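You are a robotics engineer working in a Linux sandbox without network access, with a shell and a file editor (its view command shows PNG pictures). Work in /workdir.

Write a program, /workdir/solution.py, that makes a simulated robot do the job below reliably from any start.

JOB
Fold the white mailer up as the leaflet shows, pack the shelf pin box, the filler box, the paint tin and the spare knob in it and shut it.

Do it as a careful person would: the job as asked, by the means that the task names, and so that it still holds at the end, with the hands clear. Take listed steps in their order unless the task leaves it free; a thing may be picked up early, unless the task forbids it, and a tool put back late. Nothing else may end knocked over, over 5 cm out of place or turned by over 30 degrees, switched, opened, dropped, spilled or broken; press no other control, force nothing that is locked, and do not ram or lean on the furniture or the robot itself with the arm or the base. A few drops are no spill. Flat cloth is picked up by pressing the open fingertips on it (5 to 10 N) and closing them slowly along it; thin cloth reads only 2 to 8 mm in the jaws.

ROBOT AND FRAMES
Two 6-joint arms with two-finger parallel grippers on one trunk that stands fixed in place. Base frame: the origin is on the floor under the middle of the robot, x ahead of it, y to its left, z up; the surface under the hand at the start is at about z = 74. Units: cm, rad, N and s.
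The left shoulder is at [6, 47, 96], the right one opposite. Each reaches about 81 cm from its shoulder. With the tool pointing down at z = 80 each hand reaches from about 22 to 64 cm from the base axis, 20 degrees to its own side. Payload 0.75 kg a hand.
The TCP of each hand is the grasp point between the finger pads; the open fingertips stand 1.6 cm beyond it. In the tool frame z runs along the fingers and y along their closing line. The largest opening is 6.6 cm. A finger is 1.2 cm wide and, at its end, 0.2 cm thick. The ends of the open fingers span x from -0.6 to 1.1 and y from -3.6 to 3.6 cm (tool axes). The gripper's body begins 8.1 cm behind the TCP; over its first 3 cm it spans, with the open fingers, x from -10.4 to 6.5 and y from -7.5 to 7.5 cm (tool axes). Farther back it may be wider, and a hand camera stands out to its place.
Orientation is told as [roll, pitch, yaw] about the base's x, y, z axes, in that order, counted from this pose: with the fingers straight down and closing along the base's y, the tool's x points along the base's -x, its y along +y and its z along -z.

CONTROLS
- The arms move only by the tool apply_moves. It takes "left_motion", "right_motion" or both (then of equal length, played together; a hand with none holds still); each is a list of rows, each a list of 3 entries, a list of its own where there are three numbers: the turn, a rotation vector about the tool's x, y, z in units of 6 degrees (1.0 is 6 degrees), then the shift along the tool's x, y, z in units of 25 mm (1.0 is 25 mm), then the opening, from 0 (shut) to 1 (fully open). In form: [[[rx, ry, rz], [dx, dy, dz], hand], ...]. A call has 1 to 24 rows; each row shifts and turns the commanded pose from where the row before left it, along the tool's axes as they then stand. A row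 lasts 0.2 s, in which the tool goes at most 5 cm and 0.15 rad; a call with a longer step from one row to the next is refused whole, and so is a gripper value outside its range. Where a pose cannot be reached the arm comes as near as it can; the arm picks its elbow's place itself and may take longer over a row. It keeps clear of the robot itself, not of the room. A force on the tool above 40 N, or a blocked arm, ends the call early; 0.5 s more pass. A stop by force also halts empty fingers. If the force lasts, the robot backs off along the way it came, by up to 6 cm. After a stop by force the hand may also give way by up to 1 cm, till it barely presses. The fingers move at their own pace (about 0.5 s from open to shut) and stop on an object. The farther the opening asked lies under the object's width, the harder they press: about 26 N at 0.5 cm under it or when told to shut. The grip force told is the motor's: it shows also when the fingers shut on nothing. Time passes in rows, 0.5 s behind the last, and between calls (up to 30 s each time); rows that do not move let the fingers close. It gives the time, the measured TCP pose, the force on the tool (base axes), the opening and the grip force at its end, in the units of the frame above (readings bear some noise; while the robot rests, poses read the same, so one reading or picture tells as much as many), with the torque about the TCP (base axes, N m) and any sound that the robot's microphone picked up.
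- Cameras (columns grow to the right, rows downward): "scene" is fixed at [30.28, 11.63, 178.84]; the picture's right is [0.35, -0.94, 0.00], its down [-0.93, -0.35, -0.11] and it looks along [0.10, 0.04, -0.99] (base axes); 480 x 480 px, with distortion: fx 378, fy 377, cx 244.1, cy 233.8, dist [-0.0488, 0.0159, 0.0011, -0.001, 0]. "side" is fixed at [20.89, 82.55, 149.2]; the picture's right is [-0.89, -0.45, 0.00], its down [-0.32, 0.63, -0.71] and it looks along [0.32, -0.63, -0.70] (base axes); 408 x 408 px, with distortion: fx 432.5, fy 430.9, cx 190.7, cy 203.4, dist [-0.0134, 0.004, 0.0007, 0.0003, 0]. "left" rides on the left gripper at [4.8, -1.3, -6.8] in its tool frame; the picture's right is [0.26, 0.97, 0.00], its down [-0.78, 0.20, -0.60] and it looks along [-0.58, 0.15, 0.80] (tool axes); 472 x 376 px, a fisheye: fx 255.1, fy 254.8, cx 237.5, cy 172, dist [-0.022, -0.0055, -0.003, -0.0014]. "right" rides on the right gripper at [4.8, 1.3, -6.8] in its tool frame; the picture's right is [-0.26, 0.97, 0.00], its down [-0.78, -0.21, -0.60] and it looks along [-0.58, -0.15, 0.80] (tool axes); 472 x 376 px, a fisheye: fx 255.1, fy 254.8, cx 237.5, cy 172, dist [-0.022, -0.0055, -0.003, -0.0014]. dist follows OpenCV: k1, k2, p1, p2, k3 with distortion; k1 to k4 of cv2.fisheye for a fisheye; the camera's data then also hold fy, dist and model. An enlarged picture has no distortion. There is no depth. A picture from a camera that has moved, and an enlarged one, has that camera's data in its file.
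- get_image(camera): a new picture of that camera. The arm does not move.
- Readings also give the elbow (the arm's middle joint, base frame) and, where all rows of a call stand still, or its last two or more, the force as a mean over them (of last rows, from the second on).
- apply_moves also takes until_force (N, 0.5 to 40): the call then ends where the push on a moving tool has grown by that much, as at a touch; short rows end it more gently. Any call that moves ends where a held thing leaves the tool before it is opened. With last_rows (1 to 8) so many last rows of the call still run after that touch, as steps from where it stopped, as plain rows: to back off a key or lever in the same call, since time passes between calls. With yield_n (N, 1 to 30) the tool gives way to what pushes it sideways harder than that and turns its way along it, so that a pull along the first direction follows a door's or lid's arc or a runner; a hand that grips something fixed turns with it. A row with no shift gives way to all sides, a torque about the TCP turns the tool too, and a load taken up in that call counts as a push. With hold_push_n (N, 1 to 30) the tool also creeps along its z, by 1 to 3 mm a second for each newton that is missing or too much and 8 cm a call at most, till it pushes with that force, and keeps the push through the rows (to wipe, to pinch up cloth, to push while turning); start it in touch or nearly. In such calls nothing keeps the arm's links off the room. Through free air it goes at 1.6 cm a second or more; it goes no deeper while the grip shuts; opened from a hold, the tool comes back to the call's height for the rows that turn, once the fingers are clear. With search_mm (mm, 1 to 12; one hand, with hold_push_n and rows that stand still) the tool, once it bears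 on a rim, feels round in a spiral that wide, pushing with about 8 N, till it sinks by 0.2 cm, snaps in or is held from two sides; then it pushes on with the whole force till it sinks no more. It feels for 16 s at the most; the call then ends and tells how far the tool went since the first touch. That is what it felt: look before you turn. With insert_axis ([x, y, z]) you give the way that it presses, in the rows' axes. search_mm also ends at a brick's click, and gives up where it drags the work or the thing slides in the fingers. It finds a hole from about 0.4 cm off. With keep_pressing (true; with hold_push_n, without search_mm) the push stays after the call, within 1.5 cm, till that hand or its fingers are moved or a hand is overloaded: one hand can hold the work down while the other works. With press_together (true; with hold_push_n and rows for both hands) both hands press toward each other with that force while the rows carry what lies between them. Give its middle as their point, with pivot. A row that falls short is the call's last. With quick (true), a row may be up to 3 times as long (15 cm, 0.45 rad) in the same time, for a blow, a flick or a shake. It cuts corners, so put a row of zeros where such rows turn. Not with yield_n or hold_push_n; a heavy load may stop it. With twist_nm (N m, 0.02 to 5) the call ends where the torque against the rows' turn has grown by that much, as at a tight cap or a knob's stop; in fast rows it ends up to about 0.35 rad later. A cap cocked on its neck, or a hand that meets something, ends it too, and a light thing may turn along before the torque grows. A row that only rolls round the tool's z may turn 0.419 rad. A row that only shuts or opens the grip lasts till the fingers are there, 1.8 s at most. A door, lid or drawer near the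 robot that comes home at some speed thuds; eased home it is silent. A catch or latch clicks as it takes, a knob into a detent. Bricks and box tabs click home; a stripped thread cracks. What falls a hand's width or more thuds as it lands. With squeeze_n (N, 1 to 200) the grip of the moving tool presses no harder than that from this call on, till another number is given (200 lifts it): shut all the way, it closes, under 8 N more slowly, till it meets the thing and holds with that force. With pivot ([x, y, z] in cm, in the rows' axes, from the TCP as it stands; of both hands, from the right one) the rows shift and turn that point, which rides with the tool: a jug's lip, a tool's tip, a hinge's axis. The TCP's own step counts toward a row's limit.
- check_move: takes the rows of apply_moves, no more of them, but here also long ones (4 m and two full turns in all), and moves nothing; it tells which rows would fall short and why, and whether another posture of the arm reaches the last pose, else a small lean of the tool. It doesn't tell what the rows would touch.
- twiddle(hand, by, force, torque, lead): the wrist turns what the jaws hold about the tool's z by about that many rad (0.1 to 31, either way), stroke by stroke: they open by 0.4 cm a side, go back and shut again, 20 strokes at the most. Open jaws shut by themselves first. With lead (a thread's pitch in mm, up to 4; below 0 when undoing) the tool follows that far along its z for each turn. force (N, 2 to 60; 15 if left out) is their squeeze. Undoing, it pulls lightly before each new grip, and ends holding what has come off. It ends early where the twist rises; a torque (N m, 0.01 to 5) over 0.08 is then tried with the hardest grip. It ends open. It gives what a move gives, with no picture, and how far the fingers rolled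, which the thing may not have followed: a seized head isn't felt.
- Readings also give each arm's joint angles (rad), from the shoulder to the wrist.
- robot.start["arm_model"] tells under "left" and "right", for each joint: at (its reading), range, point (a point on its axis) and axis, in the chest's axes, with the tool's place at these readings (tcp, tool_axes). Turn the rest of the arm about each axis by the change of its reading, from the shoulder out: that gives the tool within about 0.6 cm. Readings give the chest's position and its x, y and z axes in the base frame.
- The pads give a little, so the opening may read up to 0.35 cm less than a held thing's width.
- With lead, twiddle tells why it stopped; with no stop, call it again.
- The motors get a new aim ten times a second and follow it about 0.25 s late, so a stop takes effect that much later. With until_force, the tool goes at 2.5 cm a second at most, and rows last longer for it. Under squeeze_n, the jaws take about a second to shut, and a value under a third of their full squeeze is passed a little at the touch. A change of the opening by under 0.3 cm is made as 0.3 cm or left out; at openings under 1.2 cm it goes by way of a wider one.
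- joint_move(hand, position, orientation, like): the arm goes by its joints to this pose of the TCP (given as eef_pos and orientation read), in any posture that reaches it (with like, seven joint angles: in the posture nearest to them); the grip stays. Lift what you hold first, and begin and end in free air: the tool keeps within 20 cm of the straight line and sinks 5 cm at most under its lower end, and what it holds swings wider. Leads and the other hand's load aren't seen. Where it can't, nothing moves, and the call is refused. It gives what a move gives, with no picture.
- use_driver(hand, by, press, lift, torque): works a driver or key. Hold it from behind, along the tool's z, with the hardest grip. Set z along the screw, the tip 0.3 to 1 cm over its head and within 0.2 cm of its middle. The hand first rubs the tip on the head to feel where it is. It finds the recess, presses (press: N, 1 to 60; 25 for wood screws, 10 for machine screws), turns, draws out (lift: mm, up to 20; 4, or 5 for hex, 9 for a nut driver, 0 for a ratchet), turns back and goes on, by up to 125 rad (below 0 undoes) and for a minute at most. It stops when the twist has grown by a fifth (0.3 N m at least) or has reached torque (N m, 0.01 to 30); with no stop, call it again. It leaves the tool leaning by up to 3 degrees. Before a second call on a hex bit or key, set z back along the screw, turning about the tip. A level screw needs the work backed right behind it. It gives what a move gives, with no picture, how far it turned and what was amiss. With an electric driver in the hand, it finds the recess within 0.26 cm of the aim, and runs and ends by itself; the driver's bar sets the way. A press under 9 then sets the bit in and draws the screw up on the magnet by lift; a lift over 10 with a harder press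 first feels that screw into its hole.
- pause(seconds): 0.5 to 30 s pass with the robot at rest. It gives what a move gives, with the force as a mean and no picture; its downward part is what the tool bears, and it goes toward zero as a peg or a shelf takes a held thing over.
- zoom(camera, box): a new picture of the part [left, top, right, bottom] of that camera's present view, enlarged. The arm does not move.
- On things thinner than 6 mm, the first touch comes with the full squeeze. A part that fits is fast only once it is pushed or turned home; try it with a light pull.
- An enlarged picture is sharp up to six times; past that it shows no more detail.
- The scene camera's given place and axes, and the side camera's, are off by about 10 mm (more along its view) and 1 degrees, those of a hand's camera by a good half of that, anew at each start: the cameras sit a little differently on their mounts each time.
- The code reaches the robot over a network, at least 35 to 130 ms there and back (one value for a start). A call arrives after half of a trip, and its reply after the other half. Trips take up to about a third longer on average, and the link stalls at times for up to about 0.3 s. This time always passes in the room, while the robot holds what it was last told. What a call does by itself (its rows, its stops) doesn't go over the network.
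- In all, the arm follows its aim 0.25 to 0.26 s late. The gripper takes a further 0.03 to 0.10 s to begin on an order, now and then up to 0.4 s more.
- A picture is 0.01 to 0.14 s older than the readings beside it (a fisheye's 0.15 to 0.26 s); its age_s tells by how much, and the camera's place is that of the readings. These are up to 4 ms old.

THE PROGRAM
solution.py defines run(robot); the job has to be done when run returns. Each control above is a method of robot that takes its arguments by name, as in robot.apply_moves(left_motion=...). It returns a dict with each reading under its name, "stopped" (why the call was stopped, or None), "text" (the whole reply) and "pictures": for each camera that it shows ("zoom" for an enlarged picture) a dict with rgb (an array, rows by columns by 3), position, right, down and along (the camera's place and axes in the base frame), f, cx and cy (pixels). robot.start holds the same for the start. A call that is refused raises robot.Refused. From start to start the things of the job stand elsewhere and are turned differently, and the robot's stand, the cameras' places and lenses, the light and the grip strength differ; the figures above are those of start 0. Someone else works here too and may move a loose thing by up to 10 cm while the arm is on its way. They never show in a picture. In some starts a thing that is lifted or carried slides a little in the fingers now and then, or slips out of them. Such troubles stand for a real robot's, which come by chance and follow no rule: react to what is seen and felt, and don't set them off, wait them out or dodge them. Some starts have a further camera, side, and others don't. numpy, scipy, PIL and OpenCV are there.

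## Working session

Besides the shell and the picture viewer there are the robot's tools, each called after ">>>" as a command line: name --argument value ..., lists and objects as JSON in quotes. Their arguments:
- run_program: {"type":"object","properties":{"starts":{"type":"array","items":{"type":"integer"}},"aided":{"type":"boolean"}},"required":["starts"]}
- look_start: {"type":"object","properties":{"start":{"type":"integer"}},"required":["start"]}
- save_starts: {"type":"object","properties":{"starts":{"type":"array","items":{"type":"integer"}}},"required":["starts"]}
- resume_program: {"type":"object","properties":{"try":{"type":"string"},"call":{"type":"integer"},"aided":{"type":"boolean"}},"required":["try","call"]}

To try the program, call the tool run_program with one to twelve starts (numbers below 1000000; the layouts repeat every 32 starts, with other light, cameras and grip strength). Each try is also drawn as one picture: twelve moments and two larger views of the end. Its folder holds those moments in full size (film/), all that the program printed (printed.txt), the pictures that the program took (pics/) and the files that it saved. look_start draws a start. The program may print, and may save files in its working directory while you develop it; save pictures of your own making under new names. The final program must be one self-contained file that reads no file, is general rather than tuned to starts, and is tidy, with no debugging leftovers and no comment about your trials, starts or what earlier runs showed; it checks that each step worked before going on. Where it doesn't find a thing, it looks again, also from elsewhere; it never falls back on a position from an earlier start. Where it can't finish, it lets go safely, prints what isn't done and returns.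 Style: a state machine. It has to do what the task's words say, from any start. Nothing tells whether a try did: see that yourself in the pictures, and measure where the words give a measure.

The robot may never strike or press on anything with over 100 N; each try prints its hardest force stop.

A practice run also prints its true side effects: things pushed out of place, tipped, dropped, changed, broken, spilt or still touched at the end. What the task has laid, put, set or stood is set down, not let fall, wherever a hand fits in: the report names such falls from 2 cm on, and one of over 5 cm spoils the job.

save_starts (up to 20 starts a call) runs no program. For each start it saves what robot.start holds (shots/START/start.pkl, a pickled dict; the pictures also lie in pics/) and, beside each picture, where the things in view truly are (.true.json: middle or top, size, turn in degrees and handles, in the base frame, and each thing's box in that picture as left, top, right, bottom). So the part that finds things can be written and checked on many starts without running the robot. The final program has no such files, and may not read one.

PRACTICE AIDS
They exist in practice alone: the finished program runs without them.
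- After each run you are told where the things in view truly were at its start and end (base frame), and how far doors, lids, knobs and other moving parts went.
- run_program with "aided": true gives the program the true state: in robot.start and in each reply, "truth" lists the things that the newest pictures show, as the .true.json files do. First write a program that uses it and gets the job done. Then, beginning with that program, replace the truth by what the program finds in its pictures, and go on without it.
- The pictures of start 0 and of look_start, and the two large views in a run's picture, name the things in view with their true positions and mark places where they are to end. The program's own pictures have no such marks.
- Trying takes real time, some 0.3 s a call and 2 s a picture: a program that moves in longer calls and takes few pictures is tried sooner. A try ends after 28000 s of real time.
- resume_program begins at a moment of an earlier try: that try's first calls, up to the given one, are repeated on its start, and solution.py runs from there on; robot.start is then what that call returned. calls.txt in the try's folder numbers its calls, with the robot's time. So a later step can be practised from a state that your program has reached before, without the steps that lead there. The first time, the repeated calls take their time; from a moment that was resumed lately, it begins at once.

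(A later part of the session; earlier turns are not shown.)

```bash
cd /workdir; cat dev/lib0.py; cat dev/e1.py; ls runs | tail -20
```

```text
import numpy as np, cv2, pickle, time
from scipy.spatial.transform import Rotation as Rot
np.set_printoptions(precision=2,suppress=True,linewidth=200)
R0=np.diag([-1.,1.,-1.])
def rv(v): return Rot.from_rotvec(np.asarray(v,float)).as_matrix()
def logr(R): return Rot.from_matrix(R).as_rotvec()
def rpy(o): return Rot.from_euler('xyz',o).as_matrix()@R0
def to_rpy(R): return Rot.from_matrix(R@R0.T).as_euler('xyz')
def Rz(a): return rv([0,0,a])
def unit(v): v=np.asarray(v,float); return v/np.linalg.norm(v)
def frame(z,y):
    z=unit(z); y=np.asarray(y,float); y=unit(y-z*(y@z)); return np.c_[np.cross(y,z),y,z]
D=np.pi/180
class Bot:
    def __init__(s,robot):
        s.r=robot; s.last=robot.start; s.n=0; s.truth={}
        s.take(robot.start)
        s.cp={h:s.p[h].copy() for h in s.p}; s.cR={h:s.R[h].copy() for h in s.p}
        s.g={h:min(1,robot.start[h+'_opening']/6.59) for h in s.p}
    def take(s,r):
        s.last=r
        if 'left_eef_pos' in r:
            s.p={h:np.array(r[h+'_eef_pos']) for h in('left','right')}
            s.R={h:rpy(r[h+'_orientation']) for h in('left','right')}
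            s.F={h:np.array(r[h+'_wrist_force']) for h in('left','right')}
            s.q={h:np.array(r[h+'_joint angles']) for h in('left','right')}
        for t in r.get('truth',[]): s.truth[t['name']]=t
    def path(s,h,way,v=3.0,w=0.12):
        p,R,g=s.cp[h],s.cR[h],s.g[h]; out=[]
        for wp in way:
            p1=p if wp[0] is None else np.asarray(wp[0],float); R1=R if wp[1] is None else wp[1]; g1=g if len(wp)<3 or wp[2] is None else wp[2]
            r=logr(R.T@R1); n=max(1,int(np.ceil(max(np.linalg.norm(p1-p)/v,np.linalg.norm(r)/w)-1e-6)))
            for k in range(1,n+1): out.append((p+(p1-p)*k/n,R@rv(r*k/n),g+(g1-g)*k/n))
            p,R,g=p1,R1,g1
        return out
    def play(s,paths,**kw):
        n=max(len(v) for v in paths.values())
        paths={h:v+[v[-1]]*(n-len(v)) for h,v in paths.items()}
        for i in range(0,n,24):
            a={}
            for h,v in paths.items():
                rows=[]
                for p,R,g in v[i:i+24]:
                    rows.append([list(map(float,logr(s.cR[h].T@R)/(6*D))),list(map(float,s.cR[h].T@(p-s.cp[h])/2.5)),float(np.clip(g,0,1))])
                    s.cp[h],s.cR[h],s.g[h]=p,R,g
                a[h+'_motion']=rows
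            r=s.r.apply_moves(**a,**kw); s.n+=1; s.take(r)
            if r['stopped']: print('STOP',r['stopped']); break
        return r
    def go(s,h,p=None,R=None,g=None,v=3.0,w=0.12,**kw):
        return s.play({h:s.path(h,[(p,R,g)],v,w)},**kw)
    def show(s,h,tag=''):
        print(tag,h,'p',s.p[h],'err',s.p[h]-s.cp[h],'rerr',logr(s.R[h]@s.cR[h].T)/D,'F',s.F[h],'op',s.last.get(h+'_opening'),'t',s.last.get('time'))
    def pic(s,cam,name=None,box=None):
        r=s.r.get_image(camera=cam) if box is None else s.r.zoom(camera=cam,box=[int(b) for b in box]); s.n+=1
        for t in r.get('truth',[]): s.truth[t['name']]=t
        P=r['pictures'][cam if box is None else 'zoom']
        if name: cv2.imwrite(name+'.png',P['rgb'][...,::-1])
        return P
SH={'left':np.array([6,47,96.]),'right':np.array([6,-47,96.])}
SG={'left':np.array([-1,1,1,-1,1,-1.]),'right':np.ones(6)}
L1=np.hypot(5.955,30); PH=np.arctan2(5.955,30); L2=30.; L3=19.98
def Ry(a): return rv([0,a,0])
def joints(h,read): return np.asarray(read)[[0,1,3,4,5,6]]*SG[h]
def fk(h,q):
    A=Rz(q[0]); W=SH[h]+A@(L1*np.array([np.sin(q[1]+PH),0,np.cos(q[1]+PH)])+L2*np.array([np.sin(q[1]+q[2]),0,np.cos(q[1]+q[2])]))
    R=A@Ry(q[1]+q[2])@Rz(q[3])@Ry(q[4])@Rz(q[5]); return W+L3*R[:,2],R
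def ik(h,p,R):
    d=p-L3*R[:,2]-SH[h]; a1=np.arctan2(d[1],d[0]); r=np.hypot(d[0],d[1]); n=np.hypot(r,d[2])
    c=(n*n-L1*L1-L2*L2)/(2*L1*L2)
    if abs(c)>1: return None
    e=np.arccos(c); u=np.arctan2(r,d[2])-np.arctan2(L2*np.sin(e),L1+L2*np.cos(e))
    M=(Rz(a1)@Ry(u+e)).T@R
    return np.array([a1,u-PH,e+PH,np.arctan2(M[1,2],M[0,2]),np.arccos(np.clip(M[2,2],-1,1)),np.arctan2(M[2,1],-M[2,0])])
def jac(h,q):
    p,R=fk(h,q); J=np.zeros((6,6))
    for j in range(6):
        e=np.zeros(6); e[j]=1e-5; p1,R1=fk(h,q+e); J[:3,j]=(p1-p)/1e-5; J[3:,j]=logr(R1@R.T)/1e-5
    return J
def proj(P,X):
    X=np.asarray(X,float).reshape(-1,3)-P['position']; x,y,z=X@P['right'],X@P['down'],X@P['along']
    m=P.get('model'); k=P.get('dist')
    if m=='fisheye':
        r=np.hypot(x,y)+1e-9; t=np.arctan2(r,z); t2=t*t; sc=t*(1+t2*(k[0]+t2*(k[1]+t2*(k[2]+t2*k[3]))))/r; u,v=x*sc,y*sc
    else:
        u,v=x/z,y/z
        if m=='radial':
            r2=u*u+v*v; g=1+r2*(k[0]+r2*(k[1]+r2*k[4])); u,v=u*g+2*k[2]*u*v+k[3]*(r2+2*u*u),v*g+k[2]*(r2+2*v*v)+2*k[3]*u*v
    return np.c_[P['cx']+P['f']*u,P['cy']+P.get('fy',P['f'])*v]
def boxat(P,X,half):
    u,v=proj(P,X)[0]; H,W=P['rgb'].shape[:2]; u=np.clip(u,half,W-half); v=np.clip(v,half,H-half); return [u-half,v-half,u+half,v+half]
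class Fr:
    def __init__(s,c,yaw): s.c=np.array([c[0],c[1],74.0]); s.A=Rz(yaw)
    def p(s,*v): return s.c+s.A@np.array(v,float).ravel()
    def d(s,*v): return s.A@np.array(v,float).ravel()
    def inv(s,p): return s.A.T@(p-s.c)
def mframe(b):
    t=b.truth['white mailer']; ax=b.truth.get('white mailer front wall')
    return Fr(t['centre'],t['yaw']*D)
def tcp(tip,R,g=0,side=0): return tip-R@np.array([0,side*g*3.3,1.6])
def tipof(b,h,side=0): return b.p[h]+b.R[h]@np.array([0,side*b.last.get(h+'_opening',b.g[h]*6.6)/2,1.6])
SHORT={'front wall':'F','back wall':'B','lid':'lid','tuck flap':'tuck'}
def angles(b,tag=''):
    o=[]
    for t in b.last.get('truth',[]):
        n=t['name']
        if n=='white mailer': o.insert(0,'M %s %s tilt %s'%(t['centre'],t['yaw'],t['tilt']))
        if 'now' in t:
            n=n[13:]; o+=['%s=%.0f'%(SHORT.get(n,''.join(w[0] for w in n.split())),t['now'])]*(abs(t['now'])>.9)
    print(tag,'|',' '.join(o[:1]+sorted(o[1:])))
def settle(b,h,p,R,g=None,n=3,tol=0.15,v=3.,w=.12):
    b.go(h,p,R,g,v=v,w=w)
    for i in range(n):
        e=p-b.p[h]
        if np.linalg.norm(e)<tol: break
        b.go(h,b.cp[h]+e,None)
IMS=[]
def keep(P,tag=''):
    im=cv2.resize(P['rgb'][...,::-1],(400,int(400*P['rgb'].shape[0]/P['rgb'].shape[1]))); im=np.vstack([im,np.zeros((400-im.shape[0],400,3),np.uint8)])
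    cv2.putText(im,'%d %s'%(len(IMS),tag),(3,14),0,.5,(0,0,255),1); IMS.append(im)
    cv2.imwrite('m.png',np.vstack([np.hstack((IMS+[IMS[0]*0]*3)[i:i+4]) for i in range(0,len(IMS),4)]))
def sync(b,h,p,R):
    r=b.r.joint_move(hand=h,position=[float(x) for x in p],orientation=[float(x) for x in to_rpy(R)]); b.take(r); b.cp[h]=np.array(p,float); b.cR[h]=R
KP=np.array([43,265,227,10.4,37,10.4])
def lag(q,s):
    zr=(Ry(q[1]+q[2])@Rz(q[3])@Ry(q[4]))[0,2]; t3=np.sin(q[1]+q[2])+.35*zr; t2=t3+1.3*np.sin(q[1]+PH)
    return 1e-3*(np.array([0,11.5*t2,-4.5+16*t3,0,4*zr,0])-s*np.array([5.2,2+5.7*t2,6.5,2,1,4]))
def wrap(a): return (a+np.pi)%(2*np.pi)-np.pi
class Bot2(Bot):
    """des: wanted pose; the command leads it by the modelled lag"""
    def __init__(s,robot,state=None):
        super().__init__(robot)
        s.dp={h:s.p[h].copy() for h in s.p}; s.dR={h:s.R[h].copy() for h in s.p}
        s.dirn={h:np.zeros(6) for h in s.p}; s.bias={h:np.zeros(6) for h in s.p}; s.push={h:np.zeros(3) for h in s.p}
    def sync(s,h,p,R):
        sync(s,h,p,R); s.dp[h],s.dR[h]=s.p[h].copy(),s.R[h].copy(); s.dirn[h]=np.zeros(6)
    def line(s,h,way,v,w):
        p,R,g=s.dp[h],s.dR[h],s.g[h]; out=[]
        for wp in way:
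            p1=p if wp[0] is None else np.asarray(wp[0],float); R1=R if wp[1] is None else wp[1]; g1=g if len(wp)<3 or wp[2] is None else wp[2]
            r=logr(R.T@R1); n=max(1,int(np.ceil(max(np.linalg.norm(p1-p)/v,np.linalg.norm(r)/w)-1e-6)))
            for k in range(1,n+1): out.append((p+(p1-p)*k/n,R@rv(r*k/n),g+(g1-g)*k/n))
            p,R,g=p1,R1,g1
        return out
    def comp(s,h,path):
        q0=ik(h,s.dp[h],s.dR[h]); out=[]
        for p,R,g in path:
            q=ik(h,p,R)
            if q is None: raise RuntimeError('out of reach %s %s'%(h,p))
            d=wrap(q-q0); s.dirn[h]=np.clip(s.dirn[h]+d/.001,-1,1); q0=q
            qc=q-lag(q,s.dirn[h])-s.bias[h]
            if s.push[h].any(): qc=qc+jac(h,q)[:3].T@s.push[h]/100/KP
            out.append((*fk(h,qc),g))
        s.dp[h],s.dR[h]=path[-1][:2]
        return out
    def move(s,v=2.5,w=.09,kw={},**ways):
        r=s.play({h:s.comp(h,s.line(h,way,v,w)) for h,way in ways.items()},**kw)
        if r['stopped']:
            for h in ways: s.cp[h],s.cR[h],s.dp[h],s.dR[h]=s.p[h].copy(),s.R[h].copy(),s.p[h].copy(),s.R[h].copy()
        return r
    def to(s,h,p=None,R=None,g=None,v=2.5,w=.09,**kw): return s.move(v,w,kw,**{h:[(p,R,g)]})
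    def learn(s,h,k=1.):
        s.bias[h]+=k*wrap(ik(h,s.p[h],s.R[h])-ik(h,s.dp[h],s.dR[h]))
    def fix(s,h):
        p,R=s.dp[h],s.dR[h]; s.learn(h,.7); s.dp[h],s.dR[h]=s.p[h].copy(),s.R[h].copy(); s.to(h,p,R)
    def err(s,h): return s.p[h]-s.dp[h]
def _init(s):
    for h in s.p: s.sync(h,s.p[h]+[0,0,1.],s.R[h])
Bot2.init=_init
def run(robot):
    b=Bot2(robot); M=mframe(b); h='left'
    b.init()
    for al in (4,8,12,0):
        M=mframe(b); a=al*D; R=frame(M.d(0,np.sin(a),-np.cos(a)),M.d(0,1,0)); sd=-1; x=-3.5
        b.push[h]=np.zeros(3)
        b.to(h,tcp(M.p(x,-11.9,8),R,1,sd),R,1); b.to(h,tcp(M.p(x,-11.9,1.2),R,1,sd)); b.learn(h)
        for zz in np.arange(.6,-1,-.15):
            b.to(h,tcp(M.p(x,-11.9,zz),R,1,sd),v=.5)
            if b.err(h)[2]>.22: break
        print('al',al,'touch',M.inv(tipof(b,h,sd)),b.F[h]); keep(b.pic(h))
        c0=b.dp[h].copy()
        for g in (.8,.65,.5):
            p=c0-M.d(0,1,0)*max(0,(1-g)*3.3-.8)
            b.move(left=[(p,None,g),(None,None,g)],v=.3); print('  g',g,b.last['left_opening'],b.last['left_grasp_force'],M.inv(tipof(b,h,sd)),b.F[h],end=' '); angles(b)
        keep(b.pic(h))
        M=mframe(b); C=M.p(x,-5.4,.15); p0=b.dp[h].copy()
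        for t0,t1 in((0,15),(15,30)):
            way=[]
            for t in range(t0+3,t1+1,3):
                T=rv(M.d(-1,0,0)*t*D); g=.5-.2*t/30; way.append((C+T@(p0-C-M.d(0,1,0)*(.5-g)*3.3),T@R,g))
            b.move(left=way); print('  t',t1,b.last['left_opening'],b.last['left_grasp_force'],b.err(h),b.F[h],end=' '); angles(b); keep(b.pic(h))
        b.to(h,b.dp[h]+[0,0,.6],None,.6); b.to(h,b.dp[h]+[0,0,6]); angles(b,'  after')
003_start10
004_start13
005_start10
005_start13
006_start16
007_start16
008_start16
009_start13
010_start16
011_start16
012_start16
013_start16
014_start29
015_start29
```

View /workdir/runs/015_start29/m.png

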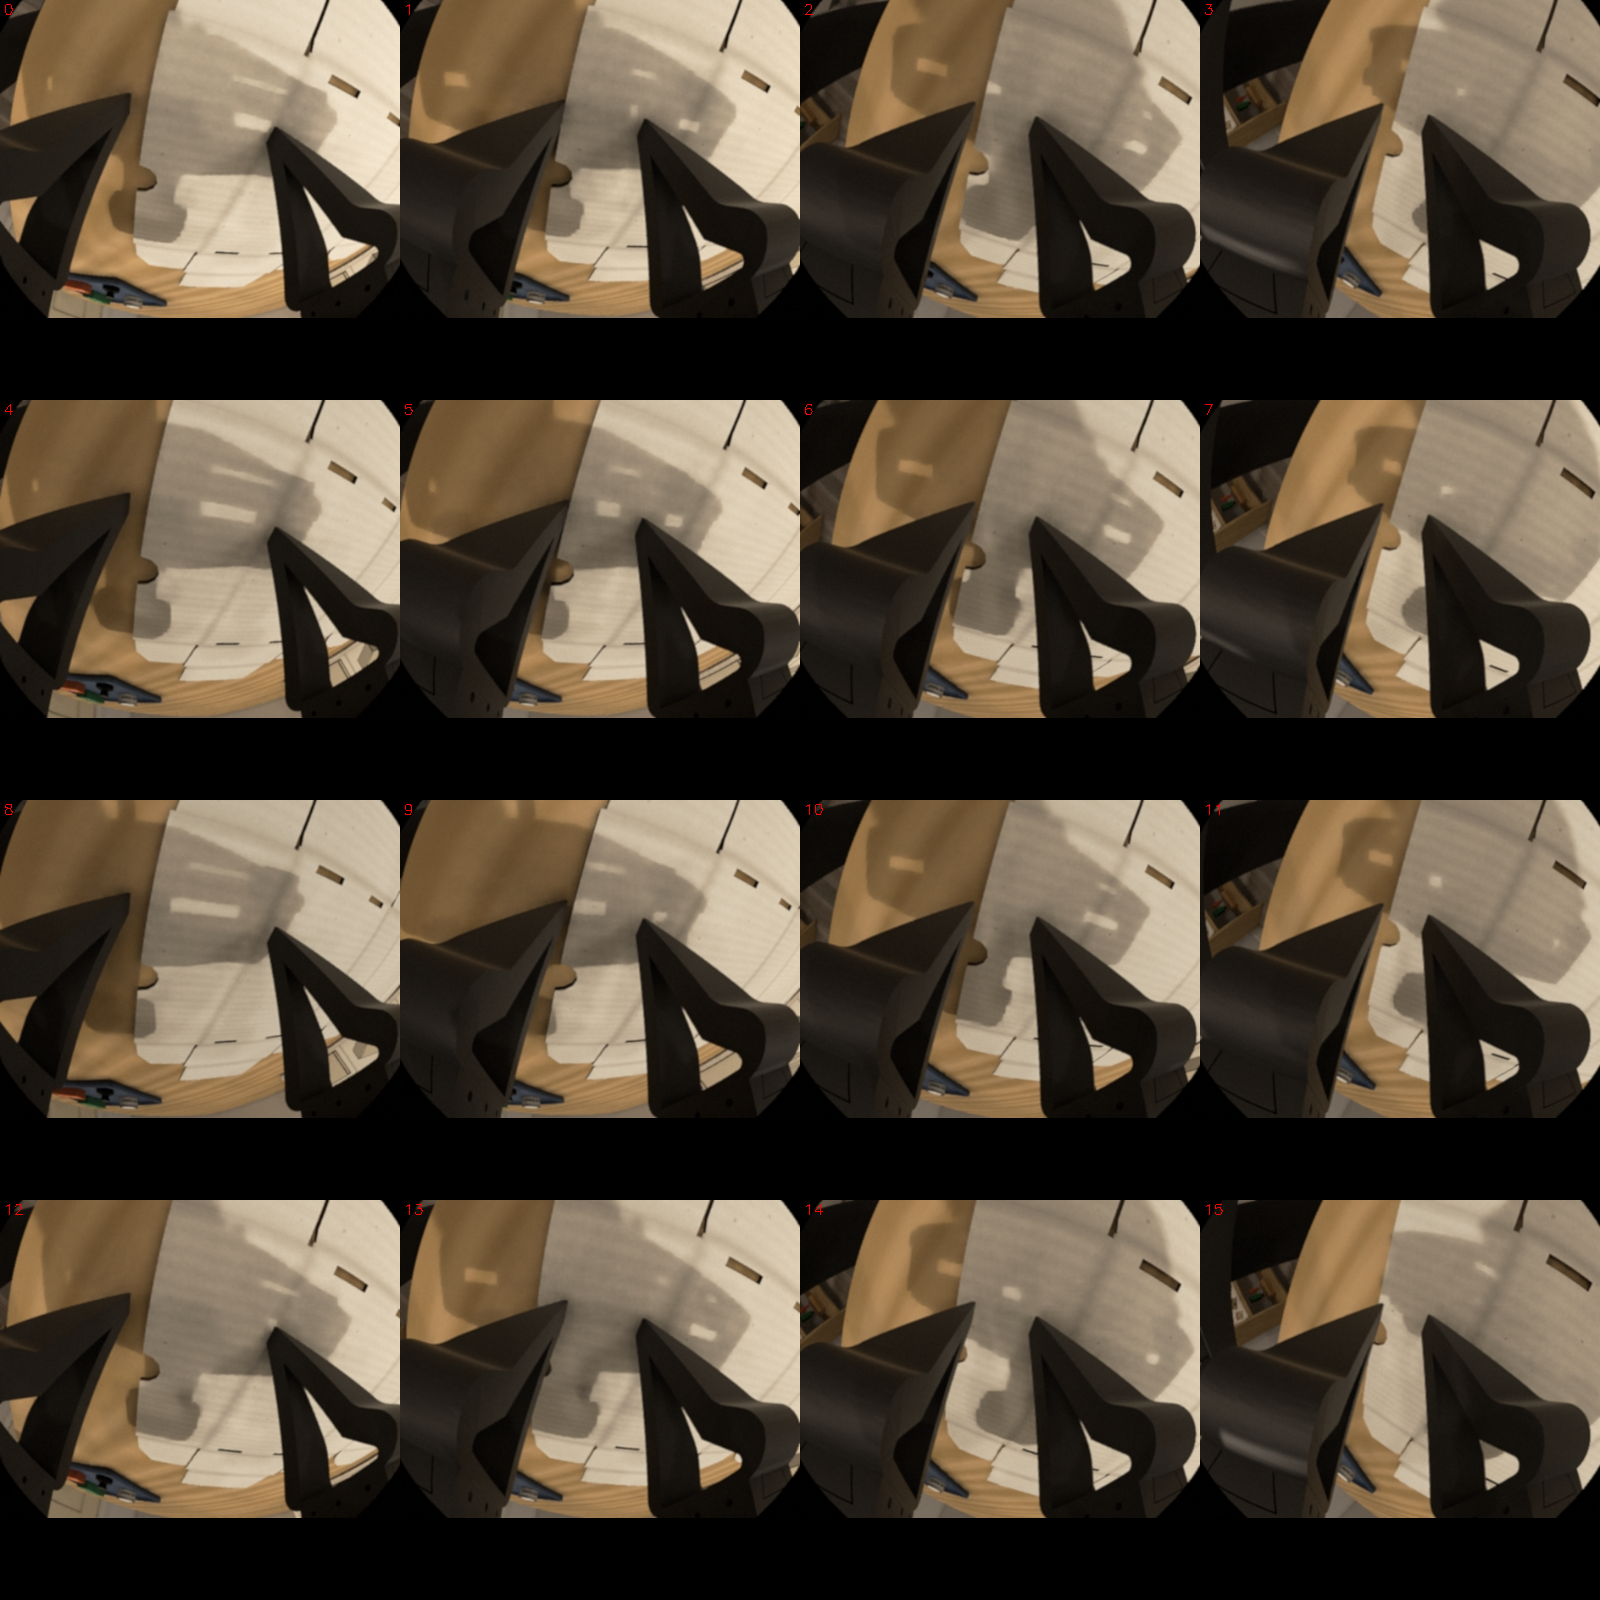

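View /workdir/start0/pics/000_scene.png

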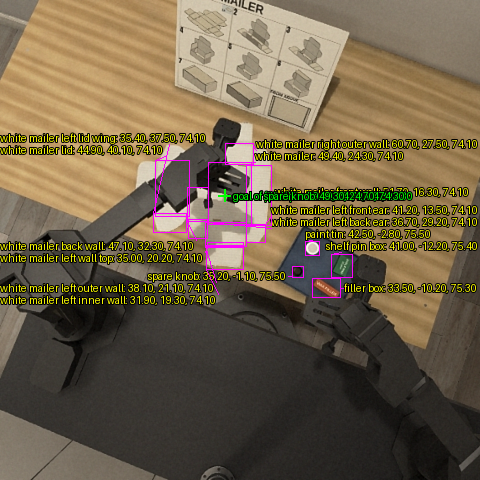

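```bash
cd /workdir; ls runs/015_start29 runs/015_start29/pics | head -60; cat runs/015_start29/pics/*left.json | head -c 1500; echo; head -50 runs/015_start29/calls.txt | cut -c1-200; ls shots/29 shots/29/pics
```

```text
runs/015_start29:
calls.txt
film
film.png
m.png
pics
printed.txt
solution.py

runs/015_start29/pics:
000_left.json
000_left.png
000_right.json
000_right.png
000_scene.json
000_scene.png
000_side.json
000_side.png
015_left.json
015_left.png
020_left.json
020_left.png
022_left.json
022_left.png
025_left.json
025_left.png
040_left.json
040_left.png
045_left.json
045_left.png
047_left.json
047_left.png
049_left.json
049_left.png
064_left.json
064_left.png
068_left.json
068_left.png
071_left.json
071_left.png
073_left.json
073_left.png
085_left.json
085_left.png
089_left.json
089_left.png
092_left.json
092_left.png
094_left.json
094_left.png
{"position": [36.28, 19.38, 106.25], "right": [-0.2535, 0.9671, 0.0185], "down": [0.7869, 0.1951, 0.5856], "along": [0.5627, 0.163, -0.8105], "f": 255.1, "cx": 237.5, "cy": 172.0, "fy": 254.8, "dist": [-0.022, -0.0055, -0.003, -0.0014], "model": "fisheye", "age_s": 0.226}{"position": [33.35, 28.94, 82.42], "right": [0.7744, 0.6292, 0.0662], "down": [0.4734, -0.6458, 0.599], "along": [0.4197, -0.4325, -0.798], "f": 255.1, "cx": 237.5, "cy": 172.0, "fy": 254.8, "dist": [-0.022, -0.0055, -0.003, -0.0014], "model": "fisheye", "age_s": 0.232}{"position": [33.2, 28.28, 82.37], "right": [0.7754, 0.6274, 0.0717], "down": [0.4577, -0.6367, 0.6205], "along": [0.435, -0.4483, -0.7809], "f": 255.1, "cx": 237.5, "cy": 172.0, "fy": 254.8, "dist": [-0.022, -0.0055, -0.003, -0.0014], "model": "fisheye", "age_s": 0.22}{"position": [34.49, 29.15, 83.33], "right": [0.7672, 0.6146, -0.1838], "down": [0.5984, -0.5824, 0.5503], "along": [0.2311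, -0.5321, -0.8145], "f": 255.1, "cx": 237.5, "cy": 172.0, "fy": 254.8, "dist": [-0.022, -0.0055, -0.003, -0.0014], "model": "fisheye", "age_s": 0.221}{"position": [36.56, 30.14, 84.47], "right": [0.6934, 0.5824, -0.4242], "down": [0.7195, -0.5279, 0.4512], "along": [0.0388, -0.6182, -0.7851], "f": 255.1, "cx": 237.5, "cy": 172.0, "fy": 254.8, "dist": [-0.022, -0.0055, -0.003, -0.0014], "model": "fisheye", "age_s": 0.207}{"position": [33.27, 27.86, 82.45], "right": [0.7528, 0.6443, 0.1348], "down": [0.4436, -0.6479, 0.6192], "along": [0.4863, -0.4064, -0.773
1 0.8 s joint_move
2 1.7 s joint_move
3 5.0 s apply_moves
4 6.2 s apply_moves
5 7.2 s apply_moves
6 8.1 s apply_moves
7 8.9 s apply_moves
8 9.8 s apply_moves
9 10.6 s apply_moves
10 11.4 s apply_moves
11 12.3 s apply_moves
12 13.1 s apply_moves
13 13.2 s get_image
14 15.0 s apply_moves
15 16.7 s apply_moves
16 17.9 s apply_moves
17 18.1 s get_image
18 20.2 s apply_moves
19 20.4 s get_image
20 22.0 s apply_moves
21 22.2 s get_image
22 23.6 s apply_moves
23 24.8 s apply_moves
24 26.9 s apply_moves
25 28.1 s apply_moves
26 29.1 s apply_moves
27 30.0 s apply_moves
28 30.8 s apply_moves
29 31.7 s apply_moves
30 32.5 s apply_moves
31 33.3 s apply_moves
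32 34.2 s apply_moves
33 35.0 s apply_moves
34 35.1 s get_image
35 36.4 s apply_moves
36 37.6 s apply_moves
37 38.9 s apply_moves
38 39.0 s get_image
39 40.7 s apply_moves
40 40.8 s get_image
41 43.0 s apply_moves
42 43.2 s get_image
43 44.6 s apply_moves
44 45.8 s apply_moves
45 47.9 s apply_moves
46 49.1 s apply_moves
47 50.1 s apply_moves
48 51.0 s apply_moves
49 51.8 s apply_moves
50 52.7 s apply_moves
shots/29:
pics
start.pkl

shots/29/pics:
000_left.json
000_left.png
000_left.true.json
000_right.json
000_right.png
000_right.true.json
000_scene.json
000_scene.png
000_scene.true.json
000_side.json
000_side.png
000_side.true.json
```

```bash
cd /workdir; python -c "
import cv2,numpy as np
a=cv2.imread('runs/015_start29/pics/015_left.png'); b=cv2.imread('runs/015_start29/pics/000_left.png')
cv2.imwrite('tmp/a.png',np.hstack([cv2.resize(a,None,fx=2,fy=2,interpolation=cv2.INTER_CUBIC),cv2.resize(b,None,fx=2,fy=2,interpolation=cv2.INTER_CUBIC)]))"; cat runs/015_start29/printed.txt | head -30
```

```text
al 4 touch [ -3.82 -11.88  -0.07] [-9.9  6.4 16.8]
  g 0.8 5.57 6.8 [ -3.61 -11.1   -0.02] [-3.   2.9 16. ]  | M [46.6, 25.4, 74.2] -65.0 tilt 0
  g 0.65 4.31 0.6 [ -3.17 -10.89   0.02] [ 4.  -2.3  0.8]  | M [46.9, 25.4, 74.2] -65.0 tilt 0
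  g 0.5 3.46 3.2 [ -3.07 -10.66   0.08] [ 6.4 -2.5  1.9]  | M [47.1, 25.6, 74.2] -65.0 tilt 0
  t 15 2.63 0.1 [ 0.03 -0.09 -0.18] [-6.1  2.2  2.1]  | M [46.9, 25.5, 74.2] -64.0 tilt 0
  t 30 1.94 0.0 [ 0.02 -0.   -0.15] [-7.6  2.5  2.5]  | M [46.9, 25.5, 74.2] -64.0 tilt 0
  after | M [46.9, 25.5, 74.2] -64.0 tilt 0
al 8 touch [ -3.47 -11.96  -0.08] [ 0.2  0.5 17.5]
  g 0.8 5.37 1.7 [ -3.43 -11.75  -0.07] [-6.2  2.1 14.4]  | M [46.9, 25.5, 74.2] -64.0 tilt 0
  g 0.65 4.35 2.2 [ -3.38 -11.44  -0.05] [ 0.3 -1.3  2.7]  | M [46.9, 25.5, 74.2] -64.0 tilt 0
  g 0.5 3.25 0.1 [ -3.25 -10.87  -0.02] [ 7.1 -4.4 -2.2]  | M [47.2, 25.6, 74.2] -65.0 tilt 0
  t 15 2.65 0.0 [ 0.    0.14 -0.05] [-6.1  3.8  3. ]  | M [47.2, 25.6, 74.2] -65.0 tilt 0
  t 30 1.95 0.1 [ 0.    0.18 -0.05] [-7.4  3.1  1.6]  | M [47.2, 25.6, 74.2] -65.0 tilt 0
  after | M [47.2, 25.6, 74.2] -65.0 tilt 0
al 12 touch [ -3.76 -12.04  -0.01] [-3.3  3.6 13.2]
  g 0.8 5.33 1.2 [ -3.68 -11.66   0.  ] [-5.4  1.7 12.5]  | M [47.2, 25.6, 74.2] -65.0 tilt 0
  g 0.65 4.33 0.3 [ -3.5  -11.22   0.07] [ 2.1 -2.5 -3.5]  | M [47.2, 25.6, 74.2] -64.0 tilt 0
  g 0.5 3.34 0.0 [ -3.43 -11.01   0.14] [ 5.9 -4.4 -4.1]  | M [47.6, 25.8, 74.2] -65.0 tilt 0
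  t 15 2.74 0.1 [0.1  0.04 0.03] [-6.3  4.2  3.2]  | M [47.6, 25.8, 74.2] -65.0 tilt 0
  t 30 1.95 0.1 [0.1  0.05 0.01] [-6.1  3.   0.5]  | M [47.6, 25.8, 74.2] -65.0 tilt 0
  after | M [47.6, 25.8, 74.2] -65.0 tilt 0
al 0 touch [ -3.66 -11.99   0.34] [-5.7  5.4 14.4]
  g 0.8 5.25 0.1 [ -3.58 -11.02   0.27] [-1.   2.9 11.3]  | M [47.4, 25.7, 74.2] -64.0 tilt 0
  g 0.65 4.29 0.4 [ -3.3  -10.82   0.3 ] [ 4.2 -1.2 -2. ]  | M [47.2, 25.5, 74.2] -64.0 tilt 0
  g 0.5 3.33 0.8 [ -3.34 -10.63   0.28] [ 7.1 -3.9 -0.8]  | M [47.0, 25.4, 74.2] -64.0 tilt 0
  t 15 2.65 0.1 [ 0.03 -0.02 -0.06] [-6.7  3.3  2.4]  | M [46.8, 25.3, 74.2] -64.0 tilt 0
  t 30 1.95 0.1 [ 0.12 -0.02 -0.01] [-8.   2.9  3.2]  | M [46.8, 25.3, 74.2] -64.0 tilt 0
  after | M [46.8, 25.3, 74.2] -64.0 tilt 0
```

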